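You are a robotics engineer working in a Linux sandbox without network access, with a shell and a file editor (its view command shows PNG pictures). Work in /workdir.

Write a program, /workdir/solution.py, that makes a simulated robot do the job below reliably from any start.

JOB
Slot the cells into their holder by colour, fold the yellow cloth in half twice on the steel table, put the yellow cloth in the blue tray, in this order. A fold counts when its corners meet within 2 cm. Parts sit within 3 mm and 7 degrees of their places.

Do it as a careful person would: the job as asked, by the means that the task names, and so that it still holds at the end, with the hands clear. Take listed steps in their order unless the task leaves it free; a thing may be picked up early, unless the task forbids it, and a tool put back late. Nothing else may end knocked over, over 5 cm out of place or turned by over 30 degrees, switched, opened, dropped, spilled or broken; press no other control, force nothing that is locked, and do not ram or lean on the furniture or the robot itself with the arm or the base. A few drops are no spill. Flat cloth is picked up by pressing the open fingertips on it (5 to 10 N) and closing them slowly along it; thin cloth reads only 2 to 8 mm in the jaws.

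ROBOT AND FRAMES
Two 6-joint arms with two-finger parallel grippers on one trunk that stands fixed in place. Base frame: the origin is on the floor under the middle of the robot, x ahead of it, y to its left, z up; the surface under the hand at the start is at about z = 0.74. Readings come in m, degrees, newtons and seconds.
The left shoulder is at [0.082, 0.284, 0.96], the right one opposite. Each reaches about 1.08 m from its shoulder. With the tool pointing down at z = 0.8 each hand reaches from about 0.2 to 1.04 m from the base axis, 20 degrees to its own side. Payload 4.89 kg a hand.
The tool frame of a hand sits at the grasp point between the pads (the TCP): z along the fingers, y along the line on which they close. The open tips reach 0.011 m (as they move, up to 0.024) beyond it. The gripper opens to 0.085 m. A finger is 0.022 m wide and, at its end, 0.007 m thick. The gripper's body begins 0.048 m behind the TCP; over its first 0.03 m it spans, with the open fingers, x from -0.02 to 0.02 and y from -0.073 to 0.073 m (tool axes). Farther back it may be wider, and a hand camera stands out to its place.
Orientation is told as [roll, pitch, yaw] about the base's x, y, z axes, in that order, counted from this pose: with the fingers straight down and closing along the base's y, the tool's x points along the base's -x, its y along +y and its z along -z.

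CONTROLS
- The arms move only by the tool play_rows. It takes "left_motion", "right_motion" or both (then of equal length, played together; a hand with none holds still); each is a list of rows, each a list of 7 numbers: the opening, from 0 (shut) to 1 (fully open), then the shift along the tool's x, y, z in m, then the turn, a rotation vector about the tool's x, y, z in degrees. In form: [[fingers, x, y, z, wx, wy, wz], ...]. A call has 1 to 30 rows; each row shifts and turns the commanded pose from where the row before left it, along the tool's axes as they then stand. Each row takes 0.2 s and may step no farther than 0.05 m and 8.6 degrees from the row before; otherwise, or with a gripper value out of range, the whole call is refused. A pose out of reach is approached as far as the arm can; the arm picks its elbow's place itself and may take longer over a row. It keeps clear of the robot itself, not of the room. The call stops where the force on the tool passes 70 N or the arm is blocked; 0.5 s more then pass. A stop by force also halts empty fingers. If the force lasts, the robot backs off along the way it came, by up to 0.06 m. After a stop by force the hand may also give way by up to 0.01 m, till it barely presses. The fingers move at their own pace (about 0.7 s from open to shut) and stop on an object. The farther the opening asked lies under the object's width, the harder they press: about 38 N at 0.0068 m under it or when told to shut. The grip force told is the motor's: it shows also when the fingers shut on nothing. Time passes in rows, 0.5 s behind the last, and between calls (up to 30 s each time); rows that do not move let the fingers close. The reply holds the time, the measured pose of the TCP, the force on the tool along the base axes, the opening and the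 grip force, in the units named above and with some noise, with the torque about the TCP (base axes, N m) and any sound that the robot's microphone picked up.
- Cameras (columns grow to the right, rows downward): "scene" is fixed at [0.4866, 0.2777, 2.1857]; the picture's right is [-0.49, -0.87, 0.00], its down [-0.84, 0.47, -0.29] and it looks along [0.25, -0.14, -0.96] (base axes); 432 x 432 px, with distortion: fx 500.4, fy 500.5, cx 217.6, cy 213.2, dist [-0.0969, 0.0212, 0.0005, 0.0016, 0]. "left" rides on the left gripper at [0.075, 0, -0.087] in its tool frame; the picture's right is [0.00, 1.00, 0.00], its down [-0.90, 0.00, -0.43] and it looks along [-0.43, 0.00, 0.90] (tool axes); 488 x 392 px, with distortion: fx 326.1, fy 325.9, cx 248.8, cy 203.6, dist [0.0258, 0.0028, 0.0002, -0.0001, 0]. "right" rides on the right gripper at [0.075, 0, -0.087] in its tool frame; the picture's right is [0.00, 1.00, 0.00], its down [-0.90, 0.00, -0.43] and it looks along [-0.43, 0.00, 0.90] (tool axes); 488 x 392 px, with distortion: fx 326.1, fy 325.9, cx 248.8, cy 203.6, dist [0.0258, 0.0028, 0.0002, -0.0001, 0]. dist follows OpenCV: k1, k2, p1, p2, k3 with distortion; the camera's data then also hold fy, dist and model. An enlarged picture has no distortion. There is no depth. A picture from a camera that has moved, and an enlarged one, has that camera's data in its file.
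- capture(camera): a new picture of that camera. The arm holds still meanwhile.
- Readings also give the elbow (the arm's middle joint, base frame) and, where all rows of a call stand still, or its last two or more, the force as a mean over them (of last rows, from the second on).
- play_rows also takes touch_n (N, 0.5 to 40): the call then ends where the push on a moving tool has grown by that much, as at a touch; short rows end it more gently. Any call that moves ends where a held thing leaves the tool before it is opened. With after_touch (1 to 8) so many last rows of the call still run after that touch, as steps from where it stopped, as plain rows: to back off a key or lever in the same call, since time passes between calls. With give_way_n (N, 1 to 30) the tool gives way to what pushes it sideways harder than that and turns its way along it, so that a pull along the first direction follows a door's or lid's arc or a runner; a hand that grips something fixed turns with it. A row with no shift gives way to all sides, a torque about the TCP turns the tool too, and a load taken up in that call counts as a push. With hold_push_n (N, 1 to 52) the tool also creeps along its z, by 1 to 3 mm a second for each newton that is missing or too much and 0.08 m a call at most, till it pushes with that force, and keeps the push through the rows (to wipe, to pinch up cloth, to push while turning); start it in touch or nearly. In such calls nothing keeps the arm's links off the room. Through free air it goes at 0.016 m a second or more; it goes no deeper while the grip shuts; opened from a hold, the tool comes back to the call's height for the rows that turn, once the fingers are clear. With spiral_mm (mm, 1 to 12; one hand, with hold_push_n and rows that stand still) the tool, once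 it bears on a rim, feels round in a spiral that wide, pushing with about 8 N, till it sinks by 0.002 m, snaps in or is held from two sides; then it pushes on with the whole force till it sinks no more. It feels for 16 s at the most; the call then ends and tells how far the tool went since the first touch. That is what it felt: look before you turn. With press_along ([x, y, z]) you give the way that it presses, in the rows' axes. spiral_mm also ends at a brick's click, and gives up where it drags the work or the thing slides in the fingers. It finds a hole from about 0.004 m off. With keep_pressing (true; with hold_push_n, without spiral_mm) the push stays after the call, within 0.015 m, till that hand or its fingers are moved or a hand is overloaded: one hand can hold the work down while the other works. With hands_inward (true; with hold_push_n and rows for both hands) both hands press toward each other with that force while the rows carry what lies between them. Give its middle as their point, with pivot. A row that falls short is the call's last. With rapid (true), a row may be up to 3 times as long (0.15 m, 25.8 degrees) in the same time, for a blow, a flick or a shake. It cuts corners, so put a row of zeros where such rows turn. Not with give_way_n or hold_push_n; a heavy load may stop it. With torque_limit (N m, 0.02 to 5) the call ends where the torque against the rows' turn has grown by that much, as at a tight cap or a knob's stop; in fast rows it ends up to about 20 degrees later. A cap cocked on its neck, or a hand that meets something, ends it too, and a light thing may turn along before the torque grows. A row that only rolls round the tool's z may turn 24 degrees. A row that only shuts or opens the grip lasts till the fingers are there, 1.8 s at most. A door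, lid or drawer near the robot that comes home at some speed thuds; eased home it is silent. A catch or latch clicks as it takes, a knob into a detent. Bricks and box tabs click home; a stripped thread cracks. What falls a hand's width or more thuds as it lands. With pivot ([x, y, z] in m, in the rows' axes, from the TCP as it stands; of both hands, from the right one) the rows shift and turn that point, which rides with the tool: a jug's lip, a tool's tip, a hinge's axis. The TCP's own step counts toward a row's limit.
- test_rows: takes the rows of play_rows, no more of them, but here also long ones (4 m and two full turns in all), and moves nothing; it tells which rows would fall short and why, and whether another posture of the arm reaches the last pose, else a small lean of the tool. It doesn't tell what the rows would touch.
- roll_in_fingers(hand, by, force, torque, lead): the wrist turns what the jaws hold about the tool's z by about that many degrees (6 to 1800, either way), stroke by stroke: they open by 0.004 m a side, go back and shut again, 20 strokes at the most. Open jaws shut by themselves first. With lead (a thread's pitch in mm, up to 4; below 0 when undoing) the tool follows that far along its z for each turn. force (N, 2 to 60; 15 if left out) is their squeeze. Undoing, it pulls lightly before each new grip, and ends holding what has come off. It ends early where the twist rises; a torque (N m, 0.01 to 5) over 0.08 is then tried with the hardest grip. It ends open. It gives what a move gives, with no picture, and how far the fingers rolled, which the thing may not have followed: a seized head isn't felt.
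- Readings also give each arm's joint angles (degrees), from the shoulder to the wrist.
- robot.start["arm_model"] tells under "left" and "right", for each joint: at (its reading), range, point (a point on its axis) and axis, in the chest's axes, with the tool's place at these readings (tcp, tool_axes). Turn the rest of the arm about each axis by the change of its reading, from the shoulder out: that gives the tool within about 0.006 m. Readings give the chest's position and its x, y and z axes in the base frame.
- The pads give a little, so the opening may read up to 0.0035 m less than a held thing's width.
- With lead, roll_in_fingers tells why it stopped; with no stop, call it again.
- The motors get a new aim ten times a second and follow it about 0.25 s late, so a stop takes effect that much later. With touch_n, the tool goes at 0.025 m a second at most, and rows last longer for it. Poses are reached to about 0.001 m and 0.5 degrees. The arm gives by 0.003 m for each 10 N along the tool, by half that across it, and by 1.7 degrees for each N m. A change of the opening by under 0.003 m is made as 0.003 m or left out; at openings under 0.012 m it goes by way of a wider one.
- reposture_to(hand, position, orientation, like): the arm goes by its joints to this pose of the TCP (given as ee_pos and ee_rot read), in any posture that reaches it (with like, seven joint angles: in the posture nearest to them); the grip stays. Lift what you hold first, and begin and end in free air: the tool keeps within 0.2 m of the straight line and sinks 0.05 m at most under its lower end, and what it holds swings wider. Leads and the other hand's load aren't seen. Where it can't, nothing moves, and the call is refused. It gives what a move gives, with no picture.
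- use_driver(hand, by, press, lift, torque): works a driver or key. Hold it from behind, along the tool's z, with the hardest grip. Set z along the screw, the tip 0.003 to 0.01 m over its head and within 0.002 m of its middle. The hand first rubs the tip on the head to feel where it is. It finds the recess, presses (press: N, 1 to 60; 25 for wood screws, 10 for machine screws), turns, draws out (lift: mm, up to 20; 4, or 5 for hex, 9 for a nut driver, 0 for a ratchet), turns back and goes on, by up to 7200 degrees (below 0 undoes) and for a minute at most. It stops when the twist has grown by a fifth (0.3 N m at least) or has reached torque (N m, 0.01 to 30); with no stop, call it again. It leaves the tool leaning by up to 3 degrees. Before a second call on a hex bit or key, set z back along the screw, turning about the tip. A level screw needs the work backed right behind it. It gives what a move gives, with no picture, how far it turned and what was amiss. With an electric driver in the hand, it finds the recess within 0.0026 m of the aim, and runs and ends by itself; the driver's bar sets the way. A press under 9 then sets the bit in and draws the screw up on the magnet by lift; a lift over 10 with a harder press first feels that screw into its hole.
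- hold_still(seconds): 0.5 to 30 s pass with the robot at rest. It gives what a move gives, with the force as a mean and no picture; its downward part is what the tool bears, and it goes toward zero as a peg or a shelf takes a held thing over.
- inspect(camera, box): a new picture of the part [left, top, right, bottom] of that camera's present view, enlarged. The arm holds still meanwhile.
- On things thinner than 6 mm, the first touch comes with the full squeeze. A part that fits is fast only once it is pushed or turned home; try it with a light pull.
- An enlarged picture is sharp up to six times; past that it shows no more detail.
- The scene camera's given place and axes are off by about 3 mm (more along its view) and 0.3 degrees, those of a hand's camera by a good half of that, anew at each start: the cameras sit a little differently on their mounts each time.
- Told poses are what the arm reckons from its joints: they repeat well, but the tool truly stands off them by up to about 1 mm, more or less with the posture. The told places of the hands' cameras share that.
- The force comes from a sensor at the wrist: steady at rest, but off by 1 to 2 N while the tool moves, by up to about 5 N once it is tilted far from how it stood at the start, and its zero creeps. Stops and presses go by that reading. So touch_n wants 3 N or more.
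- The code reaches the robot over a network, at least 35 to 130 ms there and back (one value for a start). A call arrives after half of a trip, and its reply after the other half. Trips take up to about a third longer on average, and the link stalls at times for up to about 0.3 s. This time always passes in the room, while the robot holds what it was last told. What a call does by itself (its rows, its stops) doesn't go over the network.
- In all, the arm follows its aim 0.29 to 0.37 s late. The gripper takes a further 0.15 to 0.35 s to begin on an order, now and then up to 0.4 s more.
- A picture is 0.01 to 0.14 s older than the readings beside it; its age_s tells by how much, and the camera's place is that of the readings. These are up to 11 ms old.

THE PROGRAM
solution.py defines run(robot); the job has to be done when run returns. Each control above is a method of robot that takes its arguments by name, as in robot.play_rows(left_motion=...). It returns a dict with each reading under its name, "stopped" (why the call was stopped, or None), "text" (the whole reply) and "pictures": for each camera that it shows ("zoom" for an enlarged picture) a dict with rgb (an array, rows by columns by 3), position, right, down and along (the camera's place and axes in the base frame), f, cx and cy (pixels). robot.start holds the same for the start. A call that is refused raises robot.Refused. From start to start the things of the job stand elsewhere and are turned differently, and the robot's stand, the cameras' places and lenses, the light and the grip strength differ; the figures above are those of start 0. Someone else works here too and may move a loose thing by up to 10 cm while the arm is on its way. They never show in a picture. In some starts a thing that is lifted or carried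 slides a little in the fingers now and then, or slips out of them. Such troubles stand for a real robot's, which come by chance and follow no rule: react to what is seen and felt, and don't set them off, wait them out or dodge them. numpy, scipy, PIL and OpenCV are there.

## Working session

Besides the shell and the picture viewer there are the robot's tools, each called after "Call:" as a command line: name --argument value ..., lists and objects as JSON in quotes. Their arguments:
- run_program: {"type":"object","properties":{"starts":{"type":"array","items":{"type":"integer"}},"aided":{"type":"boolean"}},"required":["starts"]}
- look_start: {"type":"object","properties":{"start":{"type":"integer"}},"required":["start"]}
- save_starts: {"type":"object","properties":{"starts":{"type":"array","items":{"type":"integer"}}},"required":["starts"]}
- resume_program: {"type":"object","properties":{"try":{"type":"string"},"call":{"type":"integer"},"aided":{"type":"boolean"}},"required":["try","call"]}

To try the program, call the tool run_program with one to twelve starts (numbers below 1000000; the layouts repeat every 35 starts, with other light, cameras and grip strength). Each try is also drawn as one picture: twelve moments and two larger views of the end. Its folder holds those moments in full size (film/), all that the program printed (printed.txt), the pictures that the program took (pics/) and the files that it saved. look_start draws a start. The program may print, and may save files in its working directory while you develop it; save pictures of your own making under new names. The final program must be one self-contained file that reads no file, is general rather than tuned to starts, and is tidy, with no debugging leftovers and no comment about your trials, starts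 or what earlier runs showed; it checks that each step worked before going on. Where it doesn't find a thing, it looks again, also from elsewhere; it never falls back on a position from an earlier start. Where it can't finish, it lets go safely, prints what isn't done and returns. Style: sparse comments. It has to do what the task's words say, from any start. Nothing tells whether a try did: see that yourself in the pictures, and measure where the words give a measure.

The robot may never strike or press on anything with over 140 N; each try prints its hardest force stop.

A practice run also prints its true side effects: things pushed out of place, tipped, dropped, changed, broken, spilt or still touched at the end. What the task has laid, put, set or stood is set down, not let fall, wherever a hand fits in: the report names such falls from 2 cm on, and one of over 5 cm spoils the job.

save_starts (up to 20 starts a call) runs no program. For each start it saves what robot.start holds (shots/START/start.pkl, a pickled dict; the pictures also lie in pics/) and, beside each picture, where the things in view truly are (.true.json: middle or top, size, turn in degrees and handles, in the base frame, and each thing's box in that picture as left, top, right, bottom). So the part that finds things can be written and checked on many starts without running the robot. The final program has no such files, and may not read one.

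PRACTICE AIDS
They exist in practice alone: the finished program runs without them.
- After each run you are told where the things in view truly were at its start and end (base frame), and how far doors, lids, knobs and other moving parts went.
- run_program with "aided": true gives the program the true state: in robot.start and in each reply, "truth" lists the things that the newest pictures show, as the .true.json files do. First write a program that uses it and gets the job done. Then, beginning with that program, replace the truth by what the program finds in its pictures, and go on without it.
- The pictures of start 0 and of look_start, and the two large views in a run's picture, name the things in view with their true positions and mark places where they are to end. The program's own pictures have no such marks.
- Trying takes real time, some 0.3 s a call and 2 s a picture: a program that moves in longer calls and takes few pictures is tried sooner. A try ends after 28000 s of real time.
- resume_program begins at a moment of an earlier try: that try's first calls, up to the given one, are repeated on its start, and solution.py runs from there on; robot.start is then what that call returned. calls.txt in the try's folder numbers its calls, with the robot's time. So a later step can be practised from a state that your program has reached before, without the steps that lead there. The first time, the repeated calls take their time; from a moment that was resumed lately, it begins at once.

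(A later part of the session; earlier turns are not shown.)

```bash
cd /workdir && sed -n 283,328p src/f_cloth.py; cat dev/folds.py dev/stows.py dev/layers.py dev/sumup.py dev/full.py dev/clothonly.py dev/resume.py
```

```text
        return True

    def slide(self, hand, start, yaw, end, angle):
        """Presses the open fingertips on the cloth and moves it bodily."""
        arms, z = self.arms, self.bench.top
        note("slide", hand, start, yaw, end, angle)  #dbg
        self.make_room(hand)
        arms.move({hand: (at(start, z + 0.13), downward(yaw), OPEN)}, {hand: (at(start, z + 0.07), None)}, roughly=True)
        arms.move({hand: (at(start, z + 0.017), None)}, step=0.005, touch_n=4)
        arms.move({hand: (None, None), "rows": 3}, hold_push_n=4)
        arms.move({hand: (at(end, arms.pose(hand)[0][2]), downward(yaw + angle * 1.02))},
                  step=0.015, swing=5, hold_push_n=4)
        arms.move({hand: (at(end, z + 0.07), None)}, step=0.03, roughly=True)
        self.middle, self.far_side = np.array(end), self.far_side + angle

    def scoop(self, spots):
        """Brings a finger under the overhanging cloth and shuts the other one on it; a spot is a y and a rotation."""
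        arms, bench = self.arms, self.bench

        def under(x, z, width, opening):
            way = {}
            for h, (y, rot) in spots.items():
                lower = np.array([bench.edge - 0.002 - 0.011 * abs(rot[0, 0]) + x, y, bench.top + z])
                way[h] = (*by_tips(lower + rot[:, 1] * np.sign(rot[2, 1]) * width / 2, rot, width), opening)
            return way

        arms.move({h: ([bench.edge - 0.04, y + 0.09 * SIDE[h] * (len(spots) - 1), bench.top + 0.21],
                       downward(-90 * np.sign(rot[1, 0])), 0.05) for h, (y, rot) in spots.items()})
        arms.move(under(-0.05, 0.04, 0.05, 0.05), under(-0.035, -0.025, 0.05, 0.05))
        arms.move({**under(-0.003, -0.025, 0.05, 0.05), "step": 0.02}, {**under(0, -0.015, 0.05, 0.05), "step": 0.01},
                  {**under(0, 0.002, 0.05, 0.05), "step": 0.01})
        note("  under", [arms.force(h) for h in spots])  #dbg
        widths = np.linspace(0.05, 0, 8)
        arms.move(*[under(0, 0.002, max(a, 0.003), b) for a, b in zip(widths, [*widths[1:], 0])], rest=2)
        self.require(*spots)

    def overhang(self, outline, yaw, length, y):
        """Slides the side that faces against the yaw over the table's edge; gives the ends of that side."""
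        edge = self.bench.edge
        for tries in range(4):
            quad = outline.quad(yaw)
            sides = quad[[3, 2]] - quad[:2]
            yaw = bearing(sides.sum(0))
            if tries == 0 and quad[:, 0].min() > edge:
                length = np.linalg.norm(sides, axis=1)[:, None]
            ends = quad[[3, 2]] - length * heading(yaw)
import sys,glob,re,numpy as np
for d in sorted(sum([glob.glob(f'/workdir/runs/{r}_*') for r in sys.argv[1:]],[])):
    L=re.split(r'(?=\[\d+ \d+\] )',open(d+'/log.txt').read().replace('\n',''))
    out=[];want=None;last=None
    for l in L:
        m=re.match(r'\[(\d+) (\d+)\] +(\S+)(.*)',l)
        if not m: continue
        k=m.group(3)
        P=np.array(eval(l.split('TRUE')[1])) if 'TRUE' in l else None
        if k=='first': want='f1'; near=np.argsort(last[:,0])[:2]; out.append(f'near{sorted(last[near,0].tolist())}')
        if k=='fold': want='f2'; up=np.argsort(last[:,0])[:2]
        if k=='look' and P is not None:
            last=P
            if want=='f1':
                far=[i for i in range(4) if i not in near]
                out.append('f1 '+str([(P[n]-P[min(far,key=lambda f:np.linalg.norm(P[f]-P[n]))])[:2].tolist() for n in sorted(near,key=lambda n:-P[n,1])]).replace(' ',''))
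            if want=='f2':
                lo=[i for i in range(4) if i not in up]
                out.append('f2 '+str((P[up].mean(0)-P[lo].mean(0))[:2].tolist()).replace(' ',''))
            want=None
        if k=='END' and P is not None: out.append('end '+str(np.ptp(P,axis=0).tolist()).replace(' ',''))
    print(d.split('/')[-1],*out)
import sys,glob,re,numpy as np
from scipy.spatial.distance import pdist
for d in sorted(sum([glob.glob(f'/workdir/runs/{r}_*') for r in sys.argv[1:]],[])):
    L=[re.sub(r' +',' ',l) for l in re.split(r'(?=\[\d+ \d+\] )',open(d+'/log.txt').read().replace('\n',''))]
    T=lambda l:np.array(eval(l.split('TRUE')[1])) if 'TRUE' in l else None
    G=lambda l:'%2.0f'%pdist(T(l)).max() if T(l) is not None else '--'
    for k,l in enumerate(L):
        if '] tray ' in l and 'widths' in L[k-1]:
            j=max(i for i in range(k) if '] look' in L[i]); f=max(i for i in range(k) if '] opened' in L[i])
            after=next(x for x in L[f:] if '] look' in x)
            ends=np.array([float(x) for x in re.findall(r'-?\d+\.\d*',L[j+1])])
            size=re.findall(r'\[([^\]]*)\]',L[j])[2]
            e=next((x for x in L[k:] if '] look' in x),None)
            w=[re.findall(r'\[([^\]]*)\]',x)[1] for x in L[j:k] if 'widths' in x]
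            if e: print(d.split('/')[-1].ljust(16),'fold',G(after),'slid',G(L[j]),'hang',G(l),'end',G(e),'| over',(-1000*ends[[0,2]]).round(),'len',(1000*ends[-2:]).round(),'size',size,'w',*w,'| end',re.findall(r'\[([^\]]*)\]',e)[2],e.split('TRUE')[0].split()[-1])
import sys,glob,re,numpy as np
np.set_printoptions(linewidth=200,suppress=True,precision=1)
D=[];S=[];E=[]
for d in sorted(sum([glob.glob(f'/workdir/runs/{r}_*') for r in sys.argv[1:]],[])):
    L=[re.sub(r' +',' ',l) for l in re.split(r'(?=\[\d+ \d+\] )',open(d+'/log.txt').read().replace('\n',''))]
    T=lambda l:np.array(eval(l.split('TRUE')[1]),float) if 'TRUE' in l else None
    for k,l in enumerate(L):
        if '] tray ' in l and 'widths' in L[k-1] and 'TRUE' in l:
            j=max(i for i in range(k) if '] look' in L[i]); e=next((x for x in L[k:] if '] look' in x),None)
            f1=max(i for i in range(k) if '] first' in L[i]); P0=T([x for x in L[:f1] if '] look' in x][-1]); near=set(np.argsort(P0[:,0])[:2])
            f2=max(i for i in range(k) if '] fold' in L[i]); P1=T([x for x in L[:f2] if '] look' in x][-1]); up=set(np.argsort(P1[:,0])[:2])
            o=[next(i for i in range(4) if (i in near)==n and (i in up)==u) for n,u in((1,0),(0,0),(0,1),(1,1))]
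            a=T(L[j])[o]; b=T(e)[o]; b=np.c_[b[:,1],-b[:,0],b[:,2]]
            a[:,:2]-=a[:,:2].mean(0); b[:,:2]-=b[:,:2].mean(0)
            print(d.split('/')[-1].ljust(16),'along',a[:,0].round(),b[:,0].round(),'lateral',a[:,1].round(),b[:,1].round(),'z',a[:,2],b[:,2]-4)
            S.append(a);E.append(b)
S,E=np.array(S),np.array(E)
for n,X in(('before',S),('after',E),('change',E-S)): print(n,'median',np.median(X,0).T.tolist(),'\n   sd',(1.48*np.median(abs(X-np.median(X,0)),0)).T.round(1).tolist())
import sys,glob,re,numpy as np,itertools
for d in sorted(glob.glob(f'/workdir/runs/{sys.argv[1]}_*'),key=lambda d:int(d.split('start')[-1])):
    t=open(d+'/log.txt').read().replace('\n','')
    L=re.split(r'(?=\[\d+ \d+\] )',t)
    ev=[]
    for l in L:
        m=re.match(r'\[(\d+) (\d+)\] +(\S+)(.*)',l)
        if not m: continue
        k=m.group(3)
        if k in('TROUBLE','SHORT'): ev.append(f'{k[0]}@{m.group(1)}:'+m.group(4)[:38])
        elif k in('spread','first','fold','shake','settle','SLID','PUSH','SPIRAL'): ev.append(k+('-' if m.group(4).startswith(' None') else ''))
        elif k=='CELLS': ev.append(f'CELLS@{m.group(1)}/{m.group(2)}s')
        elif k=='END':
            c=re.search(r'TRUE (.*)',l)
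            g=''
            if c:
                P=np.array(eval(c.group(1))); g=round(max(np.linalg.norm(a-b) for a,b in itertools.combinations(P,2)))
            ev.append(f'END {m.group(2)}s gap {g}')
    print(d.split('/')[-1],' | '.join(ev)); p=open(d+'/printed.txt').read()
    for l in p.splitlines():
        if 'GAVE' in l or 'Not done' in l or 'Error' in l: print('    ',l)

def run(robot):
    arms = Arms(robot)
    bench = Bench(arms)
    cloth = Cloth(arms, bench)
    bench.explore()
    try:
        Cells(arms, bench).slot_all(cloth)
    except Trouble as t:
        print("GAVE UP", t)
    note("CELLS DONE")
    try:
        cloth.fold_and_stow()
    except Trouble as t:
        print("GAVE UP", t)
    arms.look("right")
    note("END", true_corners(cloth))
    for hand in HANDS:
        bench.withdraw(hand)

def run(robot):
    arms = Arms(robot)
    bench = Bench(arms)
    bench.explore()
    cloth = Cloth(arms, bench)
    try:
        cloth.fold_and_stow()
    except Trouble as t:
        print("GAVE UP", t)
    arms.look("right")
    note("END", true_corners(cloth))


def resumed(robot, E, Y):
    st = dict(robot.start); st["arm_model"] = {'left': {'point': [[0.06, 0.42, 0.0]]}, 'right': {'point': [[0.06, -0.42, 0.0]]}}
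    pics = {}
    for h in HANDS:
        rep = robot.capture(camera=h); pics[h] = rep["pictures"][h]; st.update(rep)
    st["pictures"] = pics
    robot.start = st
    arms = Arms(robot); bench = Bench(arms)
    for h in HANDS:
        if st[h + "_gripper_force"] > 10: arms.opening[h] = 0.0
    bench.top, bench.edge = 0.7394, E - 0.010
    bench.tray = np.array([E + 0.207, Y - 0.34]), 0.0
    bench.holder = np.array([E + 0.279, Y + 0.31, 0.7654]), 0.0
    return arms, bench
def truth_of(arms, name="yellow cloth"):
    return next((t for t in arms.state.get("truth") or [] if t["name"] == name), None)
```

```bash
cd /workdir && cat src/d_cells.py; cat dev/dbg.py dev/ed.py
```

```text
# ---------------------------------------------------------------- slotting the cells

JAWS = 0.022
GRIP = 0.013
HOVER = 0.06
LEANS = range(0, 36, 5)


class Cell:
    """The middle of the cap's upper face, and the hand's yaw that has the camera on the label's
    side or, if the cell lies, at the cap's end."""

    def __init__(self, origin, yaw, lying=False):
        self.origin, self.yaw, self.lying = origin, yaw, lying

    def turned(self, degrees):
        return Cell(self.origin, self.yaw + degrees, self.lying)

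    def tips(self):
        if self.lying:
            return self.origin + at(heading(self.yaw) * (GRIP - CAP / 2), -0.0045)
        return self.origin - GRIP * UP

    def grasp(self, lean, rise=0.0):
        return by_tips(self.tips() + rise * UP, downward(self.yaw, lean), CELL)

    def footprint(self):
        along = np.linspace(0, TALL - CAP, 5) * self.lying
        return self.origin[:2] + along[:, None] * heading(self.yaw)


class Cells:
    def __init__(self, arms, bench):
        self.arms, self.bench = arms, bench
        self.seen, self.missing = {}, list(range(len(HOLES)))
        self.held = None

    def slot_all(self, cloth):
        """If a cell is nowhere to be seen, one side of the cloth after another is turned back."""
        for side in (90, 90, 170, 10, None):
            for slot in list(self.missing):
                self.slot(slot)
            self.check()
            if not self.missing:
                return
            self.survey()
            if side and not set(self.missing) <= set(self.seen):
                cloth.turn_back(heading(side))
        raise Trouble(f"{len(self.missing)} of the cells are not in their holes")

    def slot(self, slot):
        troubles = 0
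        for _ in range(8):
            try:
                if slot not in self.seen:
                    self.survey()
                if slot not in self.seen or self.advance(slot):
                    return
            except Trouble as trouble:
                print("Trying a cell again:", trouble)
                note("TROUBLE", slot, trouble)  #dbg
                self.let_go()
                self.seen.pop(slot, None)
                troubles += 1
                if troubles == 3:
                    return

    def advance(self, slot):
        """Slots the cell or, where no one grip serves for that, sets it down in a better way."""
        cell = self.examine(slot)
        goal = Cell(self.bench.hole(slot) + 0.03 * UP, self.bench.holder[1])
        direct = [lean for lean in LEANS if self.can("left", cell, lean) and self.can("left", goal, lean)]
        note("slot", slot, cell.origin, cell.yaw, cell.lying, direct[:1], self.room(slot, cell))  #dbg
        if direct and not cell.lying and self.room(slot, cell) > 0:
            self.insert(slot, direct[0], self.pick("left", slot, cell, direct[0], labelled=True))
            self.missing.remove(slot)
            return True
        turns = (0, 180) if cell.lying else (0, 90, 180, 270)
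        grips = [(h, k, lean) for h in HANDS for lean in LEANS for k in turns if self.can(h, cell.turned(k), lean)]
        if not grips:
            raise Trouble("a cell is out of reach")
        upright = [g for g in grips if g[1:] == (0, 30)] if cell.lying else []
        hand, k, lean = max(upright or grips, key=lambda g: min(0, self.room(slot, cell.turned(g[1]))))
        self.pick(hand, slot, cell.turned(k), lean)
        if upright:
            self.held = hand, False, lean - 90
            self.seen[slot] = self.put_down((150, -150, 130, -130))
        else:
            self.seen[slot] = self.put_down((k, k - 30, k + 30, k - 60, k + 60)).turned(-k)
        if hand == "right":
            self.travel(hand, *self.bench.parked(hand))
        return False

    def can(self, hand, cell, lean):
        return all(self.bench.allows(hand, *cell.grasp(lean, rise)) for rise in (0, HOVER))

    def others(self, slot=None):
        return np.vstack([[9.0, 9.0]] + [cell.footprint() for s, cell in self.seen.items() if s != slot])

    def room(self, slot, cell):
        """The gap between the open fingers and the nearest other cell."""
        near = np.abs((self.others(slot) - cell.tips()[:2]) @ turn("z", cell.yaw)[:2, :2])
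        return np.linalg.norm(np.maximum(near - [0.011, JAWS / 2 + 0.007], 0), axis=1).min() - 0.009

    def survey(self):
        """Finds the cells that are not yet slotted and tells them apart by the tags' colours."""
        bench, views = self.bench, []
        middle = bench.holder[0]
        for x, ys in ((bench.edge + 0.1, (0.27, 0.09, -0.09, -0.27)), (middle[0] - 0.04, (-0.27, -0.09, 0.09, 0.27))):
            views += [bench.view_of("left", np.array([x, middle[1] + y, bench.top]), 0.36, -10) for y in ys]
        grid = Grid((bench.edge - 0.01, middle[1] - 0.42), (middle[0] + 0.08, middle[1] + 0.42), 0.0015)
        self.seen = {}
        for height in (TALL, CELL):
            wanted = [slot for slot in self.missing if slot not in self.seen]
            if wanted:
                self.seen.update(self.match(views, grid, height, wanted))

    def match(self, views, grid, height, wanted):
        bench, cells, costs = self.bench, [], []
        spots = [s for s in cap_spots(views, grid, bench.top + height) if not bench.on_holder(s[0], 0.003)]
        for origin, yaw, clarity in spots[:30]:
            near = [v for v in views if v.shows(origin)]
            origin, yaw, _ = fit_cap(near, origin, yaw, 0.002, 15, first=5)
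            tone = np.median([cap_tone(v, origin, np.eye(3)) - table_tone(v, at(origin, bench.top)) for v in near], 0)
            cells.append(Cell(origin, yaw, height < TALL))
            costs.append([min(unlike(tone, bench.tags[slot]) - 0.5 * clarity + 0.55, 0) for slot in wanted])
        pairs = zip(*linear_sum_assignment(np.reshape(costs, (len(cells), len(wanted)))))
        pairs = list(pairs); note("match", height, [(wanted[j], *cells[i].origin[:2].round(3), round(costs[i][j], 2)) for i, j in pairs])  #dbg
        return {wanted[j]: cells[i] for i, j in pairs if costs[i][j] < 0}

    def has_colour(self, tone, slot):
        gaps = [unlike(tone, tag) for tag in self.bench.tags]
        return gaps[slot] < min(min(gaps) + 0.2, 0.6)

    def confirm(self, view, slot, cell):
        """Fits the cap in a close picture and checks its colour."""
        origin, yaw, score = fit_cap([view], cell.origin, cell.yaw, 0.007, 16, first=(21, 21, 5))
        tone = cap_tone(view, origin, np.eye(3)) - table_tone(view, at(origin, self.bench.top))
        note("  confirm", origin, yaw, score, tone, unlike(tone, self.bench.tags[slot]))  #dbg
        if score < 0.45 or not self.has_colour(tone, slot):
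            raise Trouble("it is not where it was")
        return Cell(origin, yaw, cell.lying)

    def examine(self, slot):
        """Looks at two sides at a time till it is plain where the label or the glass points."""
        cell = self.seen[slot]
        toward = bearing(cell.origin[:2] - [0.06, 0.3])
        marks, glass = np.full(4, np.nan), np.zeros(4)
        for _ in range(4):
            unseen, point = np.isnan(marks), at(cell.origin, self.bench.top + 0.035)
            angles = cell.yaw + 45 + 90 * np.flatnonzero(unseen | np.roll(unseen, -1))
            poses = (self.arms.viewpoint("left", point, 0.185, angle, 15)
                     for angle in sorted(angles, key=lambda angle: abs(wrap(angle - toward))))
            pose = next(filter(None, poses), None)
            if pose is None or unseen.sum() < 2:
                break
            self.travel("left", *pose, JAWS)
            view = self.arms.zoom("left", cell.origin - 0.01 * UP, 0.055 if cell.lying else 0.03)
            cell = self.confirm(view, slot, cell)
            marks = np.fmax(marks, lettering(view, cell.origin, turn("z", cell.yaw)))
            glass += body_side(view, cell.origin, cell.yaw)
            if not cell.lying and np.nan_to_num(marks).max() > 0.06:
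                break
        note("  marks", marks, glass)  #dbg
        self.seen[slot] = cell.turned(90 * np.argmax(glass if cell.lying else np.nan_to_num(marks, nan=0.035)))
        return self.seen[slot]

    def travel(self, hand, position, rot, *opening):
        """Goes to the pose by a way that passes over the cells."""
        here, clear = self.arms.pose(hand)[0], self.bench.top + 0.125
        ways = [{hand: (at(here, clear), None)}] if here[2] < clear - 0.003 else []
        ways.append({hand: (at(position, max(position[2], clear)), rot, *opening)})
        if position[2] < clear:
            ways.append({hand: (position, None)})
        self.arms.move(*ways, rest=1)

    def pick(self, hand, slot, cell, lean, labelled=False):
        """Takes the cell by its cap; gives how far the fingertips are below its top."""
        arms = self.arms
        if hand == "right":
            self.travel("left", *self.bench.parked("left"))
        self.travel(hand, *cell.grasp(lean, HOVER), JAWS)
        view = arms.zoom(hand, cell.origin - 0.008 * UP, 0.025)
        cell = self.confirm(view, slot, cell)
        note("  label", lettering(view, cell.origin, turn("z", cell.yaw)))  #dbg
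        if labelled and not lettering(view, cell.origin, turn("z", cell.yaw))[0] > 0.04:
            raise Trouble("its label is on another side")
        position, rot = cell.grasp(lean)
        arms.move({hand: cell.grasp(lean, GRIP + 0.012)})
        arms.move({hand: (position, rot)}, step=0.005, touch_n=5)
        if arms.pose(hand)[0][2] > position[2] + 0.004:
            raise Trouble("the fingers met something")
        arms.move({hand: (None, None, 0.0)}, rest=1)
        note("  grip", arms.width(hand), arms.force(hand), (arms.pose(hand)[0] - position) @ turn("z", cell.yaw), Rotation.from_matrix(rot.T @ arms.pose(hand)[1]).as_rotvec(degrees=True))  #dbg
        if not 0.008 < arms.width(hand) < 0.014:
            raise Trouble("the fingers missed it")
        self.held = hand, cell.lying, lean
        del self.seen[slot]
        return GRIP + position[2] - arms.pose(hand)[0][2]

    def put_down(self, yaws):
        """Sets the held cell on a free spot near the table's edge."""
        arms, bench = self.arms, self.bench
        hand, lying, lean = self.held
        y = bench.holder[0][1] + (0 if hand == "left" else -0.1)
        farthest = bench.edge + (0.07 if lean < 0 else 0.12)
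        spots = Grid((bench.edge + 0.05, y - 0.08), (farthest, y + 0.2), 0.01).xy.reshape(-1, 2)
        gaps = np.linalg.norm(spots[:, None] - self.others(), axis=-1).min(1)
        order = np.argsort(0.01 * np.abs(spots[:, 1] - y) - np.minimum(gaps, 0.12))
        choices = (Cell(p, yaw, lying) for p in at(spots[order], bench.top + (CELL if lying else TALL)) for yaw in yaws)
        cell = next((c for c in choices if self.can(hand, c, lean)), None)
        if cell is None:
            raise Trouble("there is no place to set it down")
        self.travel(hand, *cell.grasp(lean, 0.014))
        touched = arms.move({hand: cell.grasp(lean, -0.012)}, step=0.003, touch_n=3.5)
        note("  put", touched, cell.origin, cell.yaw, lean, arms.pose(hand)[0] - cell.grasp(lean)[0])  #dbg
        if not touched or arms.width(hand) < 0.005:
            raise Trouble("it has left the fingers")
        self.release(hand)
        return cell

    def release(self, hand):
        self.held = None
        self.arms.move({hand: (None, None, JAWS)}, rest=2)
        self.arms.move({hand: (self.arms.pose(hand)[0] + 0.03 * UP, None)}, step=0.015)

    def let_go(self):
        if self.held and self.arms.width(self.held[0]) > 0.005:
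            with contextlib.suppress(Trouble):
                self.put_down((0, 30, -30, 150, -150))
        self.held = None
        for hand in HANDS:
            if self.arms.pose(hand)[0][2] < self.bench.top + 0.12:
                self.release(hand)
        self.travel("right", *self.bench.parked("right"), OPEN)

    def aim(self, slot, lean, grip):
        """Sees the hole and the held cell in one picture; gives the cell's foot in the tool frame."""
        arms, bench = self.arms, self.bench
        hole, yaw = bench.hole(slot), bench.holder[1]
        self.travel("left", *Cell(hole + (TALL + 0.03) * UP, yaw).grasp(lean))
        position, rot = arms.pose("left")
        if arms.width("left") < 0.005:
            raise Trouble("it has left the fingers")
        view = arms.zoom("left", hole + 0.036 * UP, 0.038)
        xy, _, score = fit_level(view, SLOTS[slot] - HOLES[slot], hole, hole[2], yaw, 0.005, 0, first=21)
        tag = cap_tone(view, at(xy, hole[2]) + turn("z", yaw) @ (TAGS[slot] - HOLES[slot]), np.eye(3))
        note("  hole", xy - hole[:2], score, unlike(tag * [0, 1, 1], bench.tags[slot] * [0, 1, 1]))  #dbg
        if score < 0.65 or unlike(tag * [0, 1, 1], bench.tags[slot] * [0, 1, 1]) > 0.45:
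            return None
        upright = rot @ downward(0, lean).T
        origin = position + rot @ [0, between_fingers(view, position, rot), tip_length(CELL)] + grip * upright[:, 2]
        way = upright[:, 0]
        shift = fit_label(view, origin, upright, way, 0.006)
        note("  held", between_fingers(view, position, rot), shift, 0, arms.width("left"))  #dbg
        if shift < -0.0022:  # it has slid down between the fingers
            way = upright[:, 2]
            shift = fit_label(view, origin, upright, way, 0.011)
            note("  SLID", shift)  #dbg
        bench.holder = bench.holder[0] + at(xy, hole[2]) - hole, yaw
        return (origin + shift * way - TALL * upright[:, 2] - position) @ rot

    def insert(self, slot, lean, grip):
        arms, bench = self.arms, self.bench
        foot = self.aim(slot, lean, grip)
        if foot is None:
            self.put_down((0, 30, -30))
            bench.study_holder(bench.overview())
            raise Trouble("the holder has moved")
        hole, rot = bench.hole(slot), downward(bench.holder[1], lean)

        def depth():
            position, now = arms.pose("left")
            return hole[2] - (position + now @ foot)[2]

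        def miss():  #dbg
            position, now = arms.pose("left"); return (position + now @ foot - hole) * 1000  #dbg
        arms.move({"left": (hole + 0.006 * UP - rot @ foot, rot)}, step=0.02, rest=1)
        note("  near", miss())  #dbg
        arms.move({"left": (hole - 0.024 * UP - rot @ foot, rot)}, step=0.004, touch_n=5)
        note("  insert", bool(arms.state["stopped"]), miss(), arms.force("left"))  #dbg
        if depth() < 0.015:
            arms.move({"left": (arms.pose("left")[0] - (0.021 - depth()) * UP, None)}, step=0.003, touch_n=10)
            note("  PUSH", miss(), arms.force("left"))  #dbg
        if depth() < 0.012 and arms.width("left") > 0.005:
            arms.call("play_rows", left_motion=[[0.0] * 7] * 3, hold_push_n=8, spiral_mm=3,
                      press_along=(-UP @ rot).tolist())
            note("  SPIRAL", miss(), arms.force("left"), arms.state["stopped"])  #dbg
        if depth() < 0.012 or arms.width("left") < 0.005:
            raise Trouble("it missed its hole")
        self.release("left")

    def check(self):
        """Looks whether each hole has the cap of its colour standing over it."""
        bench = self.bench
        self.missing = []
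        for slots in ((0, 1, 5, 6), (2, 3, 4, 7, 8, 9)):
            tops = [bench.hole(slot) + 0.03 * UP for slot in slots]
            view = bench.view_of("left", np.mean(tops, 0), 0.2, -10)
            table = table_tone(view, at(bench.holder[0] - [0.06, 0, 0], bench.top))
            for slot, top in zip(slots, tops):
                origin, _, score = fit_cap([view], top, bench.holder[1], 0.004, 5, first=(13, 13, 3))
                tone = cap_tone(view, origin, np.eye(3)) - table
                note("  check", slot, origin - top, score, unlike(tone, bench.tags[slot]))  #dbg
                if score < 0.45 or not self.has_colour(tone, slot):
                    self.missing.append(slot)


import time
np.set_printoptions(precision=4, suppress=True, linewidth=250, legacy="1.25")
CALLS = [0, 0.0]
_call = Arms.call
def _counted(self, name, **args):
    reply = _call(self, name, **args)
    CALLS[0] += 1; CALLS[1] = reply.get("time", CALLS[1])
    return reply
Arms.call = _counted
def note(*a):
    with open("log.txt", "a") as f:
        print(f"[{CALLS[0]} {CALLS[1]:.0f}]", *[round(float(x), 4) if isinstance(x, float) else x for x in a], file=f)
def true_corners(c):
    for t in c.arms.state.get("truth") or []:
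        if t["name"] == "yellow cloth":
            return "TRUE " + str(((np.array(t["own_corners"]) - [c.bench.edge, 0, 0.74]) * 1000).round().astype(int).tolist()).replace(" ", "")
    return ""
def edit(path):
    global s,P
    P=path; s=open(path).read()
def save(): open(P,'w').write(s)
def rep(a,b):
    global s
    assert s.count(a)==1,(s.count(a),a)
    s=s.replace(a,b)
def between(a,b,new):
    global s
    i=s.index(a); j=s.index(b,i) if b else len(s)
    s=s[:i]+new+s[j:]
```

```bash
cd /workdir && ls runs | sed 's/_.*//' | uniq -c | tail -14; python3 dev/stows.py 038 039 040 041 042 044 045 046
```

```text
      1 032
      1 033
      1 034
      1 035
     12 036
      1 037
     12 038
     12 039
      1 040
     12 042
     12 043
     11 044
      1 045
     12 046
038_start0       fold 13 slid 13 hang 17 end 15 | over [32. 19.] len [160. 155.] size 0.1588 0.1668 w 0.004 0.004 | end 0.1653 0.1618 0.9565
038_start19      fold  9 slid 10 hang 25 end  7 | over [32. 21.] len [160. 153.] size 0.1567 0.1597 w 0.0046 0.0038 | end 0.1598 0.1599 0.9597
038_start2       fold 14 slid 15 hang 27 end 11 | over [28. 22.] len [159. 157.] size 0.1605 0.1672 w 0.0038 0.0038 | end 0.163 0.1625 0.9551
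038_start20      fold  9 slid  9 hang 24 end 13 | over [31. 22.] len [160. 156.] size 0.1601 0.1622 w 0.0048 0.0044 | end 0.1624 0.163  0.9625
038_start21      fold 12 slid 12 hang 28 end 12 | over [25. 26.] len [155. 159.] size 0.1578 0.1602 w 0.005 0.0043 | end 0.1611 0.1614 0.9652
038_start24      fold 18 slid 18 hang 47 end 16 | over [29. 25.] len [162. 157.] size 0.16 0.164 w 0.0075 0.0036 | end 0.1693 0.1646 0.9404
038_start26      fold  8 slid  8 hang 22 end  9 | over [28. 23.] len [160. 157.] size 0.1604 0.163  w 0.0039 0.0039 | end 0.1629 0.1618 0.9649
038_start3       fold 10 slid 11 hang 19 end 11 | over [33. 26.] len [160. 154.] size 0.1569 0.1611 w 0.0052 0.0048 | end 0.1604 0.1618 0.9669
038_start34      fold 13 slid 13 hang 28 end 18 | over [31. 21.] len [159. 154.] size 0.1572 0.1604 w 0.0048 0.0045 | end 0.1632 0.1605 0.9652
038_start4       fold 12 slid 12 hang 22 end  8 | over [34. 26.] len [161. 155.] size 0.1597 0.1614 w 0.0048 0.0044 | end 0.1607 0.1621 0.9606
038_start5       fold 16 slid 15 hang 16 end 15 | over [27. 19.] len [160. 155.] size 0.1595 0.162  w 0.0044 0.004 | end 0.162 0.16  0.9675
038_start6       fold  9 slid 10 hang 26 end 10 | over [29. 22.] len [160. 156.] size 0.1605 0.1618 w 0.004 0.004 | end 0.1611 0.1624 0.9631
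039_start36      fold -- slid -- hang -- end -- | over [30. 25.] len [158. 157.] size 0.1577 0.1622 w 0.0048 0.0045 | end 0.1613 0.1616 0.9709
039_start42      fold -- slid -- hang -- end -- | over [30. 23.] len [158. 156.] size 0.1584 0.164  w 0.0043 0.004 | end 0.1653 0.1614 0.957
039_start43      fold -- slid -- hang -- end -- | over [34. 23.] len [160. 155.] size 0.1571 0.1607 w 0.0049 0.0046 | end 0.1615 0.1607 0.9635
039_start47      fold -- slid -- hang -- end -- | over [27. 19.] len [159. 156.] size 0.1614 0.1602 w 0.0042 0.0042 | end 0.1609 0.1639 0.9543
039_start48      fold -- slid -- hang -- end -- | over [31. 22.] len [160. 154.] size 0.1581 0.1602 w 0.0048 0.0044 | end 0.162 0.1614 0.9549
039_start49      fold -- slid -- hang -- end -- | over [34. 24.] len [157. 151.] size 0.1539 0.1575 w 0.0049 0.0041 | end 0.1571 0.1579 0.9666
039_start51      fold -- slid -- hang -- end -- | over [28. 24.] len [155. 158.] size 0.1586 0.1638 w 0.0039 0.0039 | end 0.1625 0.1611 0.9605
039_start52      fold -- slid -- hang -- end -- | over [26. 22.] len [157. 157.] size 0.1596 0.1625 w 0.0043 0.0041 | end 0.159 0.16  0.9753
039_start57      fold -- slid -- hang -- end -- | over [24. 21.] len [157. 159.] size 0.1608 0.1604 w 0.0045 0.0039 | end 0.1593 0.1611 0.9701
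039_start58      fold -- slid -- hang -- end -- | over [26. 20.] len [160. 157.] size 0.1617 0.1644 w 0.0049 0.0043 | end 0.1632 0.1621 0.9745
039_start62      fold -- slid -- hang -- end -- | over [27. 22.] len [160. 157.] size 0.1618 0.1612 w 0.0043 0.004 | end 0.1607 0.1623 0.9585
042_start1       fold  7 slid  6 hang 12 end 12 | over [32. 23.] len [158. 155.] size 0.1574 0.1599 w 0.0048 0.0045 | end 0.1598 0.162  0.9542
042_start12      fold 13 slid 13 hang 29 end 13 | over [23. 21.] len [160. 162.] size 0.1645 0.1639 w 0.0043 0.0039 | end 0.1612 0.1638 0.9557
042_start19      fold  9 slid  9 hang 31 end 16 | over [28. 22.] len [157. 155.] size 0.1564 0.1595 w 0.0046 0.0038 | end 0.162 0.163 0.9463
042_start28      fold  6 slid  7 hang 33 end  8 | over [23. 17.] len [161. 158.] size 0.1635 0.1605 w 0.0043 0.0041 | end 0.16 0.161 0.975
042_start29      fold  6 slid  6 hang 37 end 13 | over [27. 22.] len [159. 157.] size 0.1624 0.1629 w 0.0048 0.0044 | end 0.1629 0.163  0.9612
042_start30      fold 11 slid 12 hang 20 end  9 | over [28. 22.] len [160. 158.] size 0.157 0.163 w 0.0048 0.0045 | end 0.162 0.16  0.966
042_start31      fold 11 slid 10 hang 24 end  8 | over [28. 24.] len [159. 158.] size 0.1618 0.1646 w 0.0048 0.0044 | end 0.1622 0.1626 0.9608
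042_start4       fold  8 slid  8 hang 16 end  6 | over [25. 26.] len [156. 159.] size 0.159 0.1638 w 0.0044 0.0044 | end 0.161 0.162 0.9591
042_start50      fold  7 slid  6 hang 16 end  9 | over [23. 20.] len [161. 161.] size 0.1645 0.1608 w 0.0043 0.0043 | end 0.1611 0.1627 0.9668
042_start51      fold 12 slid 11 hang 27 end  9 | over [29. 21.] len [159. 157.] size 0.1601 0.1634 w 0.0045 0.0039 | end 0.1615 0.162  0.958
042_start7       fold  8 slid  7 hang 38 end  9 | over [26. 20.] len [160. 158.] size 0.1624 0.1628 w 0.004 0.004 | end 0.1631 0.1626 0.9555
042_start8       fold 10 slid  9 hang 27 end 10 | over [27. 24.] len [156. 160.] size 0.1604 0.1636 w 0.0048 0.0043 | end 0.1626 0.1629 0.958
044_start21      fold  7 slid  7 hang 21 end 12 | over [19. 22.] len [156. 155.] size 0.1591 0.1599 w 0.005 0.0043 | end 0.1591 0.1619 0.9685
044_start56      fold 10 slid 10 hang 53 end  8 | over [22. 22.] len [158. 160.] size 0.1625 0.1628 w 0.007 0.0045 | end 0.1599 0.1634 0.9638Traceback (most recent call last):
  File "/workdir/dev/stows.py", line 4, in <module>
    L=[re.sub(r' +',' ',l) for l in re.split(r'(?=\[\d+ \d+\] )',open(d+'/log.txt').read().replace('\n',''))]
                                                                 ~~~~^^^^^^^^^^^^^^
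FileNotFoundError: [Errno 2] No such file or directory: '/workdir/runs/045_start21/log.txt'
```

```bash
cd /workdir && python3 dev/stows.py 046; python3 dev/layers.py 038 042 044 046; python3 dev/folds.py 038 042 044 046
```

```text
046_start0       fold 15 slid 16 hang 43 end 25 | over [29. 20.] len [162. 156.] size 0.1614 0.1624 w 0.004 0.0036 | end 0.1633 0.1621 0.9367
046_start10      fold  6 slid  7 hang 12 end  9 | over [33. 26.] len [157. 157.] size 0.1585 0.1622 w 0.0047 0.0044 | end 0.1615 0.1615 0.9716
046_start13      fold 10 slid 10 hang 35 end 20 | over [28. 24.] len [157. 155.] size 0.1589 0.1624 w 0.0044 0.0041 | end 0.1572 0.1622 0.9645
046_start14      fold 11 slid 11 hang 15 end  7 | over [26. 22.] len [158. 154.] size 0.1616 0.164  w 0.0043 0.004 | end 0.1608 0.1632 0.9649
046_start15      fold  9 slid  9 hang 38 end 12 | over [28. 24.] len [156. 155.] size 0.1567 0.1613 w 0.0055 0.0049 | end 0.159 0.164 0.9601
046_start17      fold 25 slid 26 hang 34 end 43 | over [30. 24.] len [166. 157.] size 0.1657 0.1601 w 0.0122 0.0125 | end 0.1751 0.1725 0.8833
046_start17      fold 25 slid 25 hang 49 end 30 | over [30. 29.] len [156. 154.] size 0.1507 0.1575 w 0.0125 0.0128 | end 0.1623 0.1632 0.9467
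046_start2       fold 11 slid 11 hang 29 end  9 | over [18. 30.] len [155. 163.] size 0.1618 0.1675 w 0.0045 0.0038 | end 0.159 0.163 0.9712
046_start21      fold 13 slid 12 hang 24 end 14 | over [18. 23.] len [156. 158.] size 0.1632 0.1593 w 0.0043 0.004 | end 0.1601 0.164  0.9581
046_start23      fold  8 slid  9 hang 20 end 12 | over [28. 19.] len [160. 155.] size 0.1613 0.1624 w 0.0044 0.0044 | end 0.1608 0.1646 0.9567
046_start27      fold  9 slid  9 hang 22 end  8 | over [28. 21.] len [159. 157.] size 0.1619 0.1611 w 0.0043 0.0043 | end 0.162 0.161 0.9714
046_start33      fold  9 slid  9 hang 36 end 32 | over [28. 31.] len [156. 156.] size 0.1525 0.1619 w 0.0084 0.0066 | end 0.1726 0.161  0.9193
046_start5       fold 10 slid 10 hang 22 end 14 | over [28. 18.] len [156. 156.] size 0.1577 0.1627 w 0.0076 0.0044 | end 0.1605 0.1635 0.9598
038_start0       along [-1.  1. -1.  1.] [-4.  1.  2.  2.] lateral [ 7.  1. -6. -2.] [ 5.  2. -7.  1.] z [3. 3. 5. 6.] [1. 2. 8. 7.]
038_start19      along [ 1.  4. -2. -3.] [-2.  1.  1.  0.] lateral [ 3. -2. -4.  3.] [ 1.  1. -4.  2.] z [3. 3. 5. 8.] [2. 4. 6. 8.]
038_start2       along [ 2.  4. -4. -2.] [-2.  1.  1.  0.] lateral [ 0. -5. -1.  6.] [-1.  0. -4.  5.] z [ 2.  2.  8. 10.] [ 1.  3.  8. 10.]
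038_start20      along [ 1.  3. -3. -1.] [-3.  2.  1. -1.] lateral [ 2. -2. -4.  3.] [ 1.  0. -7.  6.] z [1. 4. 7. 8.] [1. 3. 8. 6.]
038_start21      along [ 0.  1. -2.  0.] [-4.  0.  2.  2.] lateral [ 3. -5. -2.  3.] [ 4. -1. -5.  3.] z [ 1.  3.  5. 12.] [ 1.  3.  4. 11.]
038_start24      along [ 4.  4.  0. -9.] [-4.  2.  2. -0.] lateral [ 3. -0. -4.  2.] [ 8. -3. -4. -1.] z [ 1.  6.  8. 14.] [ 1.  5.  6. 13.]
038_start26      along [ 1.  0. -1.  0.] [-2.  1.  1.  1.] lateral [ 4. -2. -3.  2.] [ 2. -2. -3.  3.] z [ 3.  5.  7. 10.] [ 2.  5.  7. 10.]
038_start3       along [ 2.  2. -3. -1.] [-1.  0.  1. -1.] lateral [ 3. -1. -4.  3.] [ 0. -0. -6.  6.] z [1. 3. 8. 9.] [1. 2. 8. 6.]
038_start34      along [ 2.  4. -4. -2.] [-3.  2.  3. -1.] lateral [ 6. -2. -4.  2.] [  6.  -2. -10.   4.] z [ 1.  2.  6. 11.] [ 1.  2.  6. 13.]
038_start4       along [ 2.  6. -6. -2.] [-2.  2.  0.  0.] lateral [ 3. -3. -2.  3.] [ 1.  1. -4.  3.] z [ 2.  2.  7. 10.] [1. 3. 7. 9.]
038_start5       along [ 2.  4. -5. -1.] [-3.  1.  0.  2.] lateral [ 6. -2. -6.  2.] [ 5.  2. -8.  2.] z [1. 8. 6. 9.] [ 1.  6.  7. 11.]
038_start6       along [ 1.  3. -3. -1.] [-1.  0.  1.  0.] lateral [ 3. -2. -2.  2.] [ 0. -1. -3.  4.] z [ 3.  3.  8. 11.] [ 1.  2.  7. 10.]
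042_start1       along [ 0.  2. -1. -2.] [-2.  1.  3. -2.] lateral [ 0. -2. -2.  2.] [-5.  2. -4.  6.] z [1. 2. 4. 5.] [1. 3. 5. 5.]
042_start12      along [-2.  1.  3. -1.] [-6.  2.  4.  0.] lateral [ 0. -2. -2.  4.] [ 0. -3. -2.  4.] z [ 1.  2.  6. 13.] [ 1.  2.  6. 12.]
042_start19      along [ 1.  1.  2. -3.] [-2.  2.  4. -4.] lateral [ 2. -0. -4.  4.] [-2. -1. -6.  8.] z [1. 3. 7. 7.] [1. 3. 7. 8.]
042_start28      along [-2.  1.  1.  1.] [-3.  0.  2.  1.] lateral [ 2. -1. -3.  2.] [ 0.  0. -3.  3.] z [2. 3. 5. 6.] [1. 3. 6. 7.]
042_start29      along [ 1. -1.  0. -1.] [-3.  0.  3.  0.] lateral [ 1. -1. -3.  3.] [ 3.  0. -7.  4.] z [1. 3. 5. 6.] [1. 2. 6. 6.]
042_start30      along [-2.  2.  1. -0.] [-4.  0.  2.  0.] lateral [-1. -5.  0.  6.] [-2. -2. -2.  6.] z [1. 2. 4. 5.] [1. 2. 4. 6.]
042_start31      along [ 1.  2. -1. -2.] [-2.  0.  2. -1.] lateral [-0. -4. -0.  5.] [-0. -2. -2.  4.] z [1. 2. 4. 5.] [1. 2. 5. 5.]
042_start4       along [ 2.  0.  0. -2.] [-2. -1.  2.  0.] lateral [-2. -4.  1.  4.] [ 0. -2. -2.  2.] z [1. 3. 4. 5.] [1. 2. 4. 6.]
042_start50      along [-2. -2.  2.  2.] [-4. -1.  3.  1.] lateral [ 2. -1. -2.  2.] [ 1. -1. -2.  3.] z [1. 3. 5. 6.] [1. 2. 5. 6.]
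042_start51      along [ 1.  3. -1. -2.] [-3.  1.  2.  0.] lateral [-1. -4.  1.  4.] [ 0. -2. -2.  4.] z [1. 2. 5. 8.] [1. 2. 5. 8.]
042_start7       along [ 1. -1.  1. -0.] [-3. -1.  2.  1.] lateral [ 0. -2. -2.  4.] [ 0. -2. -2.  4.] z [1. 3. 5. 7.] [1. 2. 6. 7.]
042_start8       along [ 2.  2.  1. -5.] [-2.  2.  3. -4.] lateral [-1. -1. -0.  3.] [-2. -0. -2.  4.] z [1. 3. 6. 6.] [1. 3. 5. 6.]
044_start21      along [-2.  3.  1. -3.] [-6.  2.  4. -0.] lateral [-0. -1. -1.  3.] [ 2. -0. -2.  1.] z [1. 4. 5. 6.] [1. 6. 7. 7.]
044_start56      along [ 2. -1.  4. -5.] [-4.  2.  4. -1.] lateral [-3. -1.  0.  4.] [ 0. -2.  0.  2.] z [3. 3. 5. 4.] [1. 2. 3. 5.]
046_start0       along [ 4.  7. -6. -6.] [  2.   7. -12.   2.] lateral [-1. -4.  0.  4.] [ 3. -5. -9. 10.] z [ 1.  6.  4. 11.] [ 1.  8.  4. 12.]
046_start10      along [ 2.  0.  1. -4.] [-2.  0.  4. -2.] lateral [ 1.  0. -2.  1.] [ 2. -1. -4.  2.] z [1. 3. 4. 5.] [1. 2. 3. 5.]
046_start13      along [-0.  1.  3. -3.] [-7.  2.  4.  2.] lateral [ 3.  1. -4.  0.] [-10.   2.   4.   5.] z [2. 8. 8. 8.] [1. 6. 9. 9.]
046_start14      along [ 1.  6. -4. -3.] [-2.  3.  1. -1.] lateral [ 3.  0. -3.  0.] [-0. -0. -3.  4.] z [ 9. 11.  8. 10.] [ 6. 11. 11. 12.]
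046_start15      along [ 2.  1.  2. -4.] [-5.  2.  5. -2.] lateral [ 0.  3. -4.  1.] [ 2.  0. -5.  2.] z [1. 2. 4. 7.] [1. 1. 2. 5.]
046_start17      along [  7.  13.  -9. -10.] [  7.  18. -12. -14.] lateral [-1. -7.  3.  4.] [-11. -14.  10.  15.] z [1. 3. 2. 4.] [1. 4. 1. 1.]
046_start17      along [  7.   4.  -1. -11.] [  7.  12.  -4. -14.] lateral [ 0.  1. -1. -1.] [-2. -8.  5.  6.] z [ 1.  7.  7. 18.] [ 2. 10.  5. 15.]
046_start2       along [ 2.  0.  2. -4.] [-4. -2.  4.  1.] lateral [-1. -5.  2.  5.] [ 0. -4.  2.  1.] z [1. 3. 1. 3.] [1. 2. 1. 4.]
046_start21      along [-0. -1.  5. -3.] [-6.  2.  5. -1.] lateral [ 2. -3. -2.  2.] [ 5. -6.  0.  1.] z [ 1.  3. 11.  8.] [1. 1. 5. 6.]
046_start23      along [-0.  2. -0. -0.] [-4.  1.  3. -1.] lateral [ 3.  0. -4.  0.] [ 0.  2. -6.  4.] z [1. 2. 6. 9.] [1. 3. 5. 8.]
046_start27      along [ 1.  4. -2. -2.] [-2.  2.  2. -2.] lateral [ 2. -4.  1.  2.] [ 2. -2. -2.  4.] z [1. 6. 6. 7.] [1. 2. 4. 5.]
046_start33      along [ 3.  1. -1. -3.] [-8. -1.  4.  5.] lateral [ 2. -1. -3.  1.] [ 14.   6.  -6. -15.] z [2. 6. 7. 9.] [1. 6. 4. 4.]
046_start5       along [ 2.  1.  0. -4.] [-3.  0.  5. -2.] lateral [ 3.  2. -3. -2.] [ 3.  1. -6.  3.] z [1. 4. 7. 8.] [1. 2. 8. 7.]
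before median [[1.0, 1.75, -0.75, -2.0], [1.75, -1.75, -2.25, 2.75], [1.0, 3.0, 6.0, 8.0]] 
   sd [[1.5, 2.2, 3.0, 1.8], [1.8, 2.2, 2.2, 1.5], [0.0, 1.5, 1.5, 3.0]]
after median [[-3.0, 1.0, 2.5, 0.0], [0.5, -0.75, -3.25, 3.75], [5.0, 7.0, 10.0, 11.0]] 
   sd [[1.5, 1.5, 1.5, 1.8], [2.2, 2.2, 2.6, 1.8], [0.0, 1.5, 1.5, 3.0]]
change median [[-3.5, -0.75, 2.75, 1.5], [-0.25, 1.0, -1.25, 1.0], [4.0, 4.0, 4.0, 4.0]] 
   sd [[1.8, 1.5, 1.8, 1.1], [2.6, 1.8, 2.2, 2.6], [0.0, 1.5, 1.5, 1.5]]
038_start0 near[37, 53] f1 [[-5,5],[-4,2]] f2 [-1.0,7.5] end [12,6,7]
038_start19 near[17, 17] f1 [[-5,5],[-5,3]] f2 [4.0,1.5] end [6,3,6]
038_start2 near[20, 34] f1 [[-4,9],[-6,5]] f2 [5.0,-4.5] end [9,3,9]
038_start20 near[-1, 58] f1 [[-4,7],[-6,6]] f2 [2.5,0.5] end [13,5,7]
038_start21 near[6, 23] f1 [[-4,7],[-5,2]] f2 [-0.5,-1.0] end [9,7,10]
038_start24 near[31, 31] f1 [[25,22],[-6,16]] near[27, 40] f1 [[-8,-9],[-5,-5]] f2 [7.5,3.5] end [12,7,12]
038_start26 near[31, 33] f1 [[-5,4],[-6,1]] f2 [0.0,2.0] end [6,3,8]
038_start3 near[17, 24] f1 [[-7,8],[-8,6]] f2 [3.5,1.0] end [11,2,7]
038_start34 near[17, 20] f1 [[-3,7],[-5,-1]] f2 [5.0,3.0] end [16,6,12]
038_start4 near[44, 52] f1 [[-3,7],[-3,3]] f2 [6.5,0.5] end [7,4,8]
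038_start5 near[28, 30] f1 [[-8,7],[-7,1]] f2 [5.0,5.0] end [13,5,10]
038_start6 near[16, 17] f1 [[-3,6],[-5,3]] f2 [3.5,1.5] end [7,2,9]
042_start1 near[27, 36] f1 [[-3,1],[-3,5]] f2 [2.5,-2.5] end [11,5,4]
042_start12 near[34, 35] f1 [[-5,-2],[-4,3]] f2 [-2.0,-2.0] end [7,9,11]
042_start19 near[33, 40] f1 [[-6,0],[-4,2]] f2 [1.0,2.0] end [14,7,7]
042_start28 near[33, 38] f1 [[-5,3],[-6,7]] f2 [-1.5,1.0] end [6,5,6]
042_start29 near[20, 23] f1 [[-6,2],[-6,1]] f2 [0.0,0.0] end [11,6,5]
042_start30 near[31, 33] f1 [[-6,4],[-6,6]] f2 [-1.0,-6.0] end [8,6,5]
042_start31 near[22, 33] f1 [[-5,3],[-7,4]] f2 [2.0,-5.5] end [7,4,4]
042_start4 near[7, 39] f1 [[-4,0],[-6,3]] f2 [1.5,-5.0] end [4,4,5]
042_start50 near[36, 36] f1 [[-5,4],[-7,4]] f2 [-3.5,0.0] end [5,7,5]
042_start51 near[29, 36] f1 [[-3,2],[-5,4]] f2 [4.5,-5.0] end [6,5,7]
042_start7 near[33, 33] f1 [[-5,3],[-6,0]] f2 [-1.0,-2.5] end [7,5,6]
042_start8 near[17, 47] f1 [[0,-5],[-6,3]] f2 [3.5,-3.0] end [7,7,5]
044_start1
044_start126 end [85,202,147]
044_start18
044_start19
044_start21 near[35, 37] f1 [[-3,-2],[-7,1]] f2 [1.5,-1.5] end [4,9,6]
044_start3
044_start56 near[30, 32] f1 [[-4,-3],[-4,3]] f2 [1.0,-4.0] end [4,8,4]
044_start6
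044_start852061 end [168,203,10]
044_start9
044_start91 end [235,313,10]
046_start0 near[39, 42] f1 [[-4,3],[-4,7]] f2 [11.0,-2.0] end [19,19,11]
046_start10 near[63, 71] f1 [[-120,-13],[-134,-33]] near[19, 34] f1 [[-5,-3],[-5,1]] f2 [1.5,1.0] end [6,6,4]
046_start13 near[34, 42] f1 [[-6,-4],[-2,-2]] f2 [0.5,3.5] end [15,11,8]
046_start14 near[35, 37] f1 [[-3,2],[-8,15]] f2 [5.5,4.0] end [7,5,6]
046_start15 near[31, 35] f1 [[-4,-1],[-1,9]] f2 [2.0,3.5] end [7,10,4]
046_start17 near[21, 38] f1 [[-1,5],[-1,8]] f2 [19.0,-6.0] near[38, 40] f1 [[1,-10],[-2,-1]] f2 [11.0,3.0] end [14,26,13]
046_start2 near[14, 37] f1 [[-1,-5],[-3,-2]] f2 [2.5,-6.5] end [6,8,3]
046_start21 near[30, 37] f1 [[-2,-8],[-3,-1]] f2 [-1.0,-0.5] end [11,11,5]
046_start23 near[33, 34] f1 [[-5,1],[-4,1]] f2 [-1.0,2.5] end [11,7,7]
046_start27 near[25, 38] f1 [[0,4],[-4,12]] f2 [5.0,-2.5] end [6,4,4]
046_start33 near[35, 36] f1 [[-6,-2],[-4,0]] f2 [3.5,1.5] end [29,13,5]
046_start5 near[34, 39] f1 [[-2,-2],[-1,3]] f2 [3.0,4.5] end [9,8,7]
```

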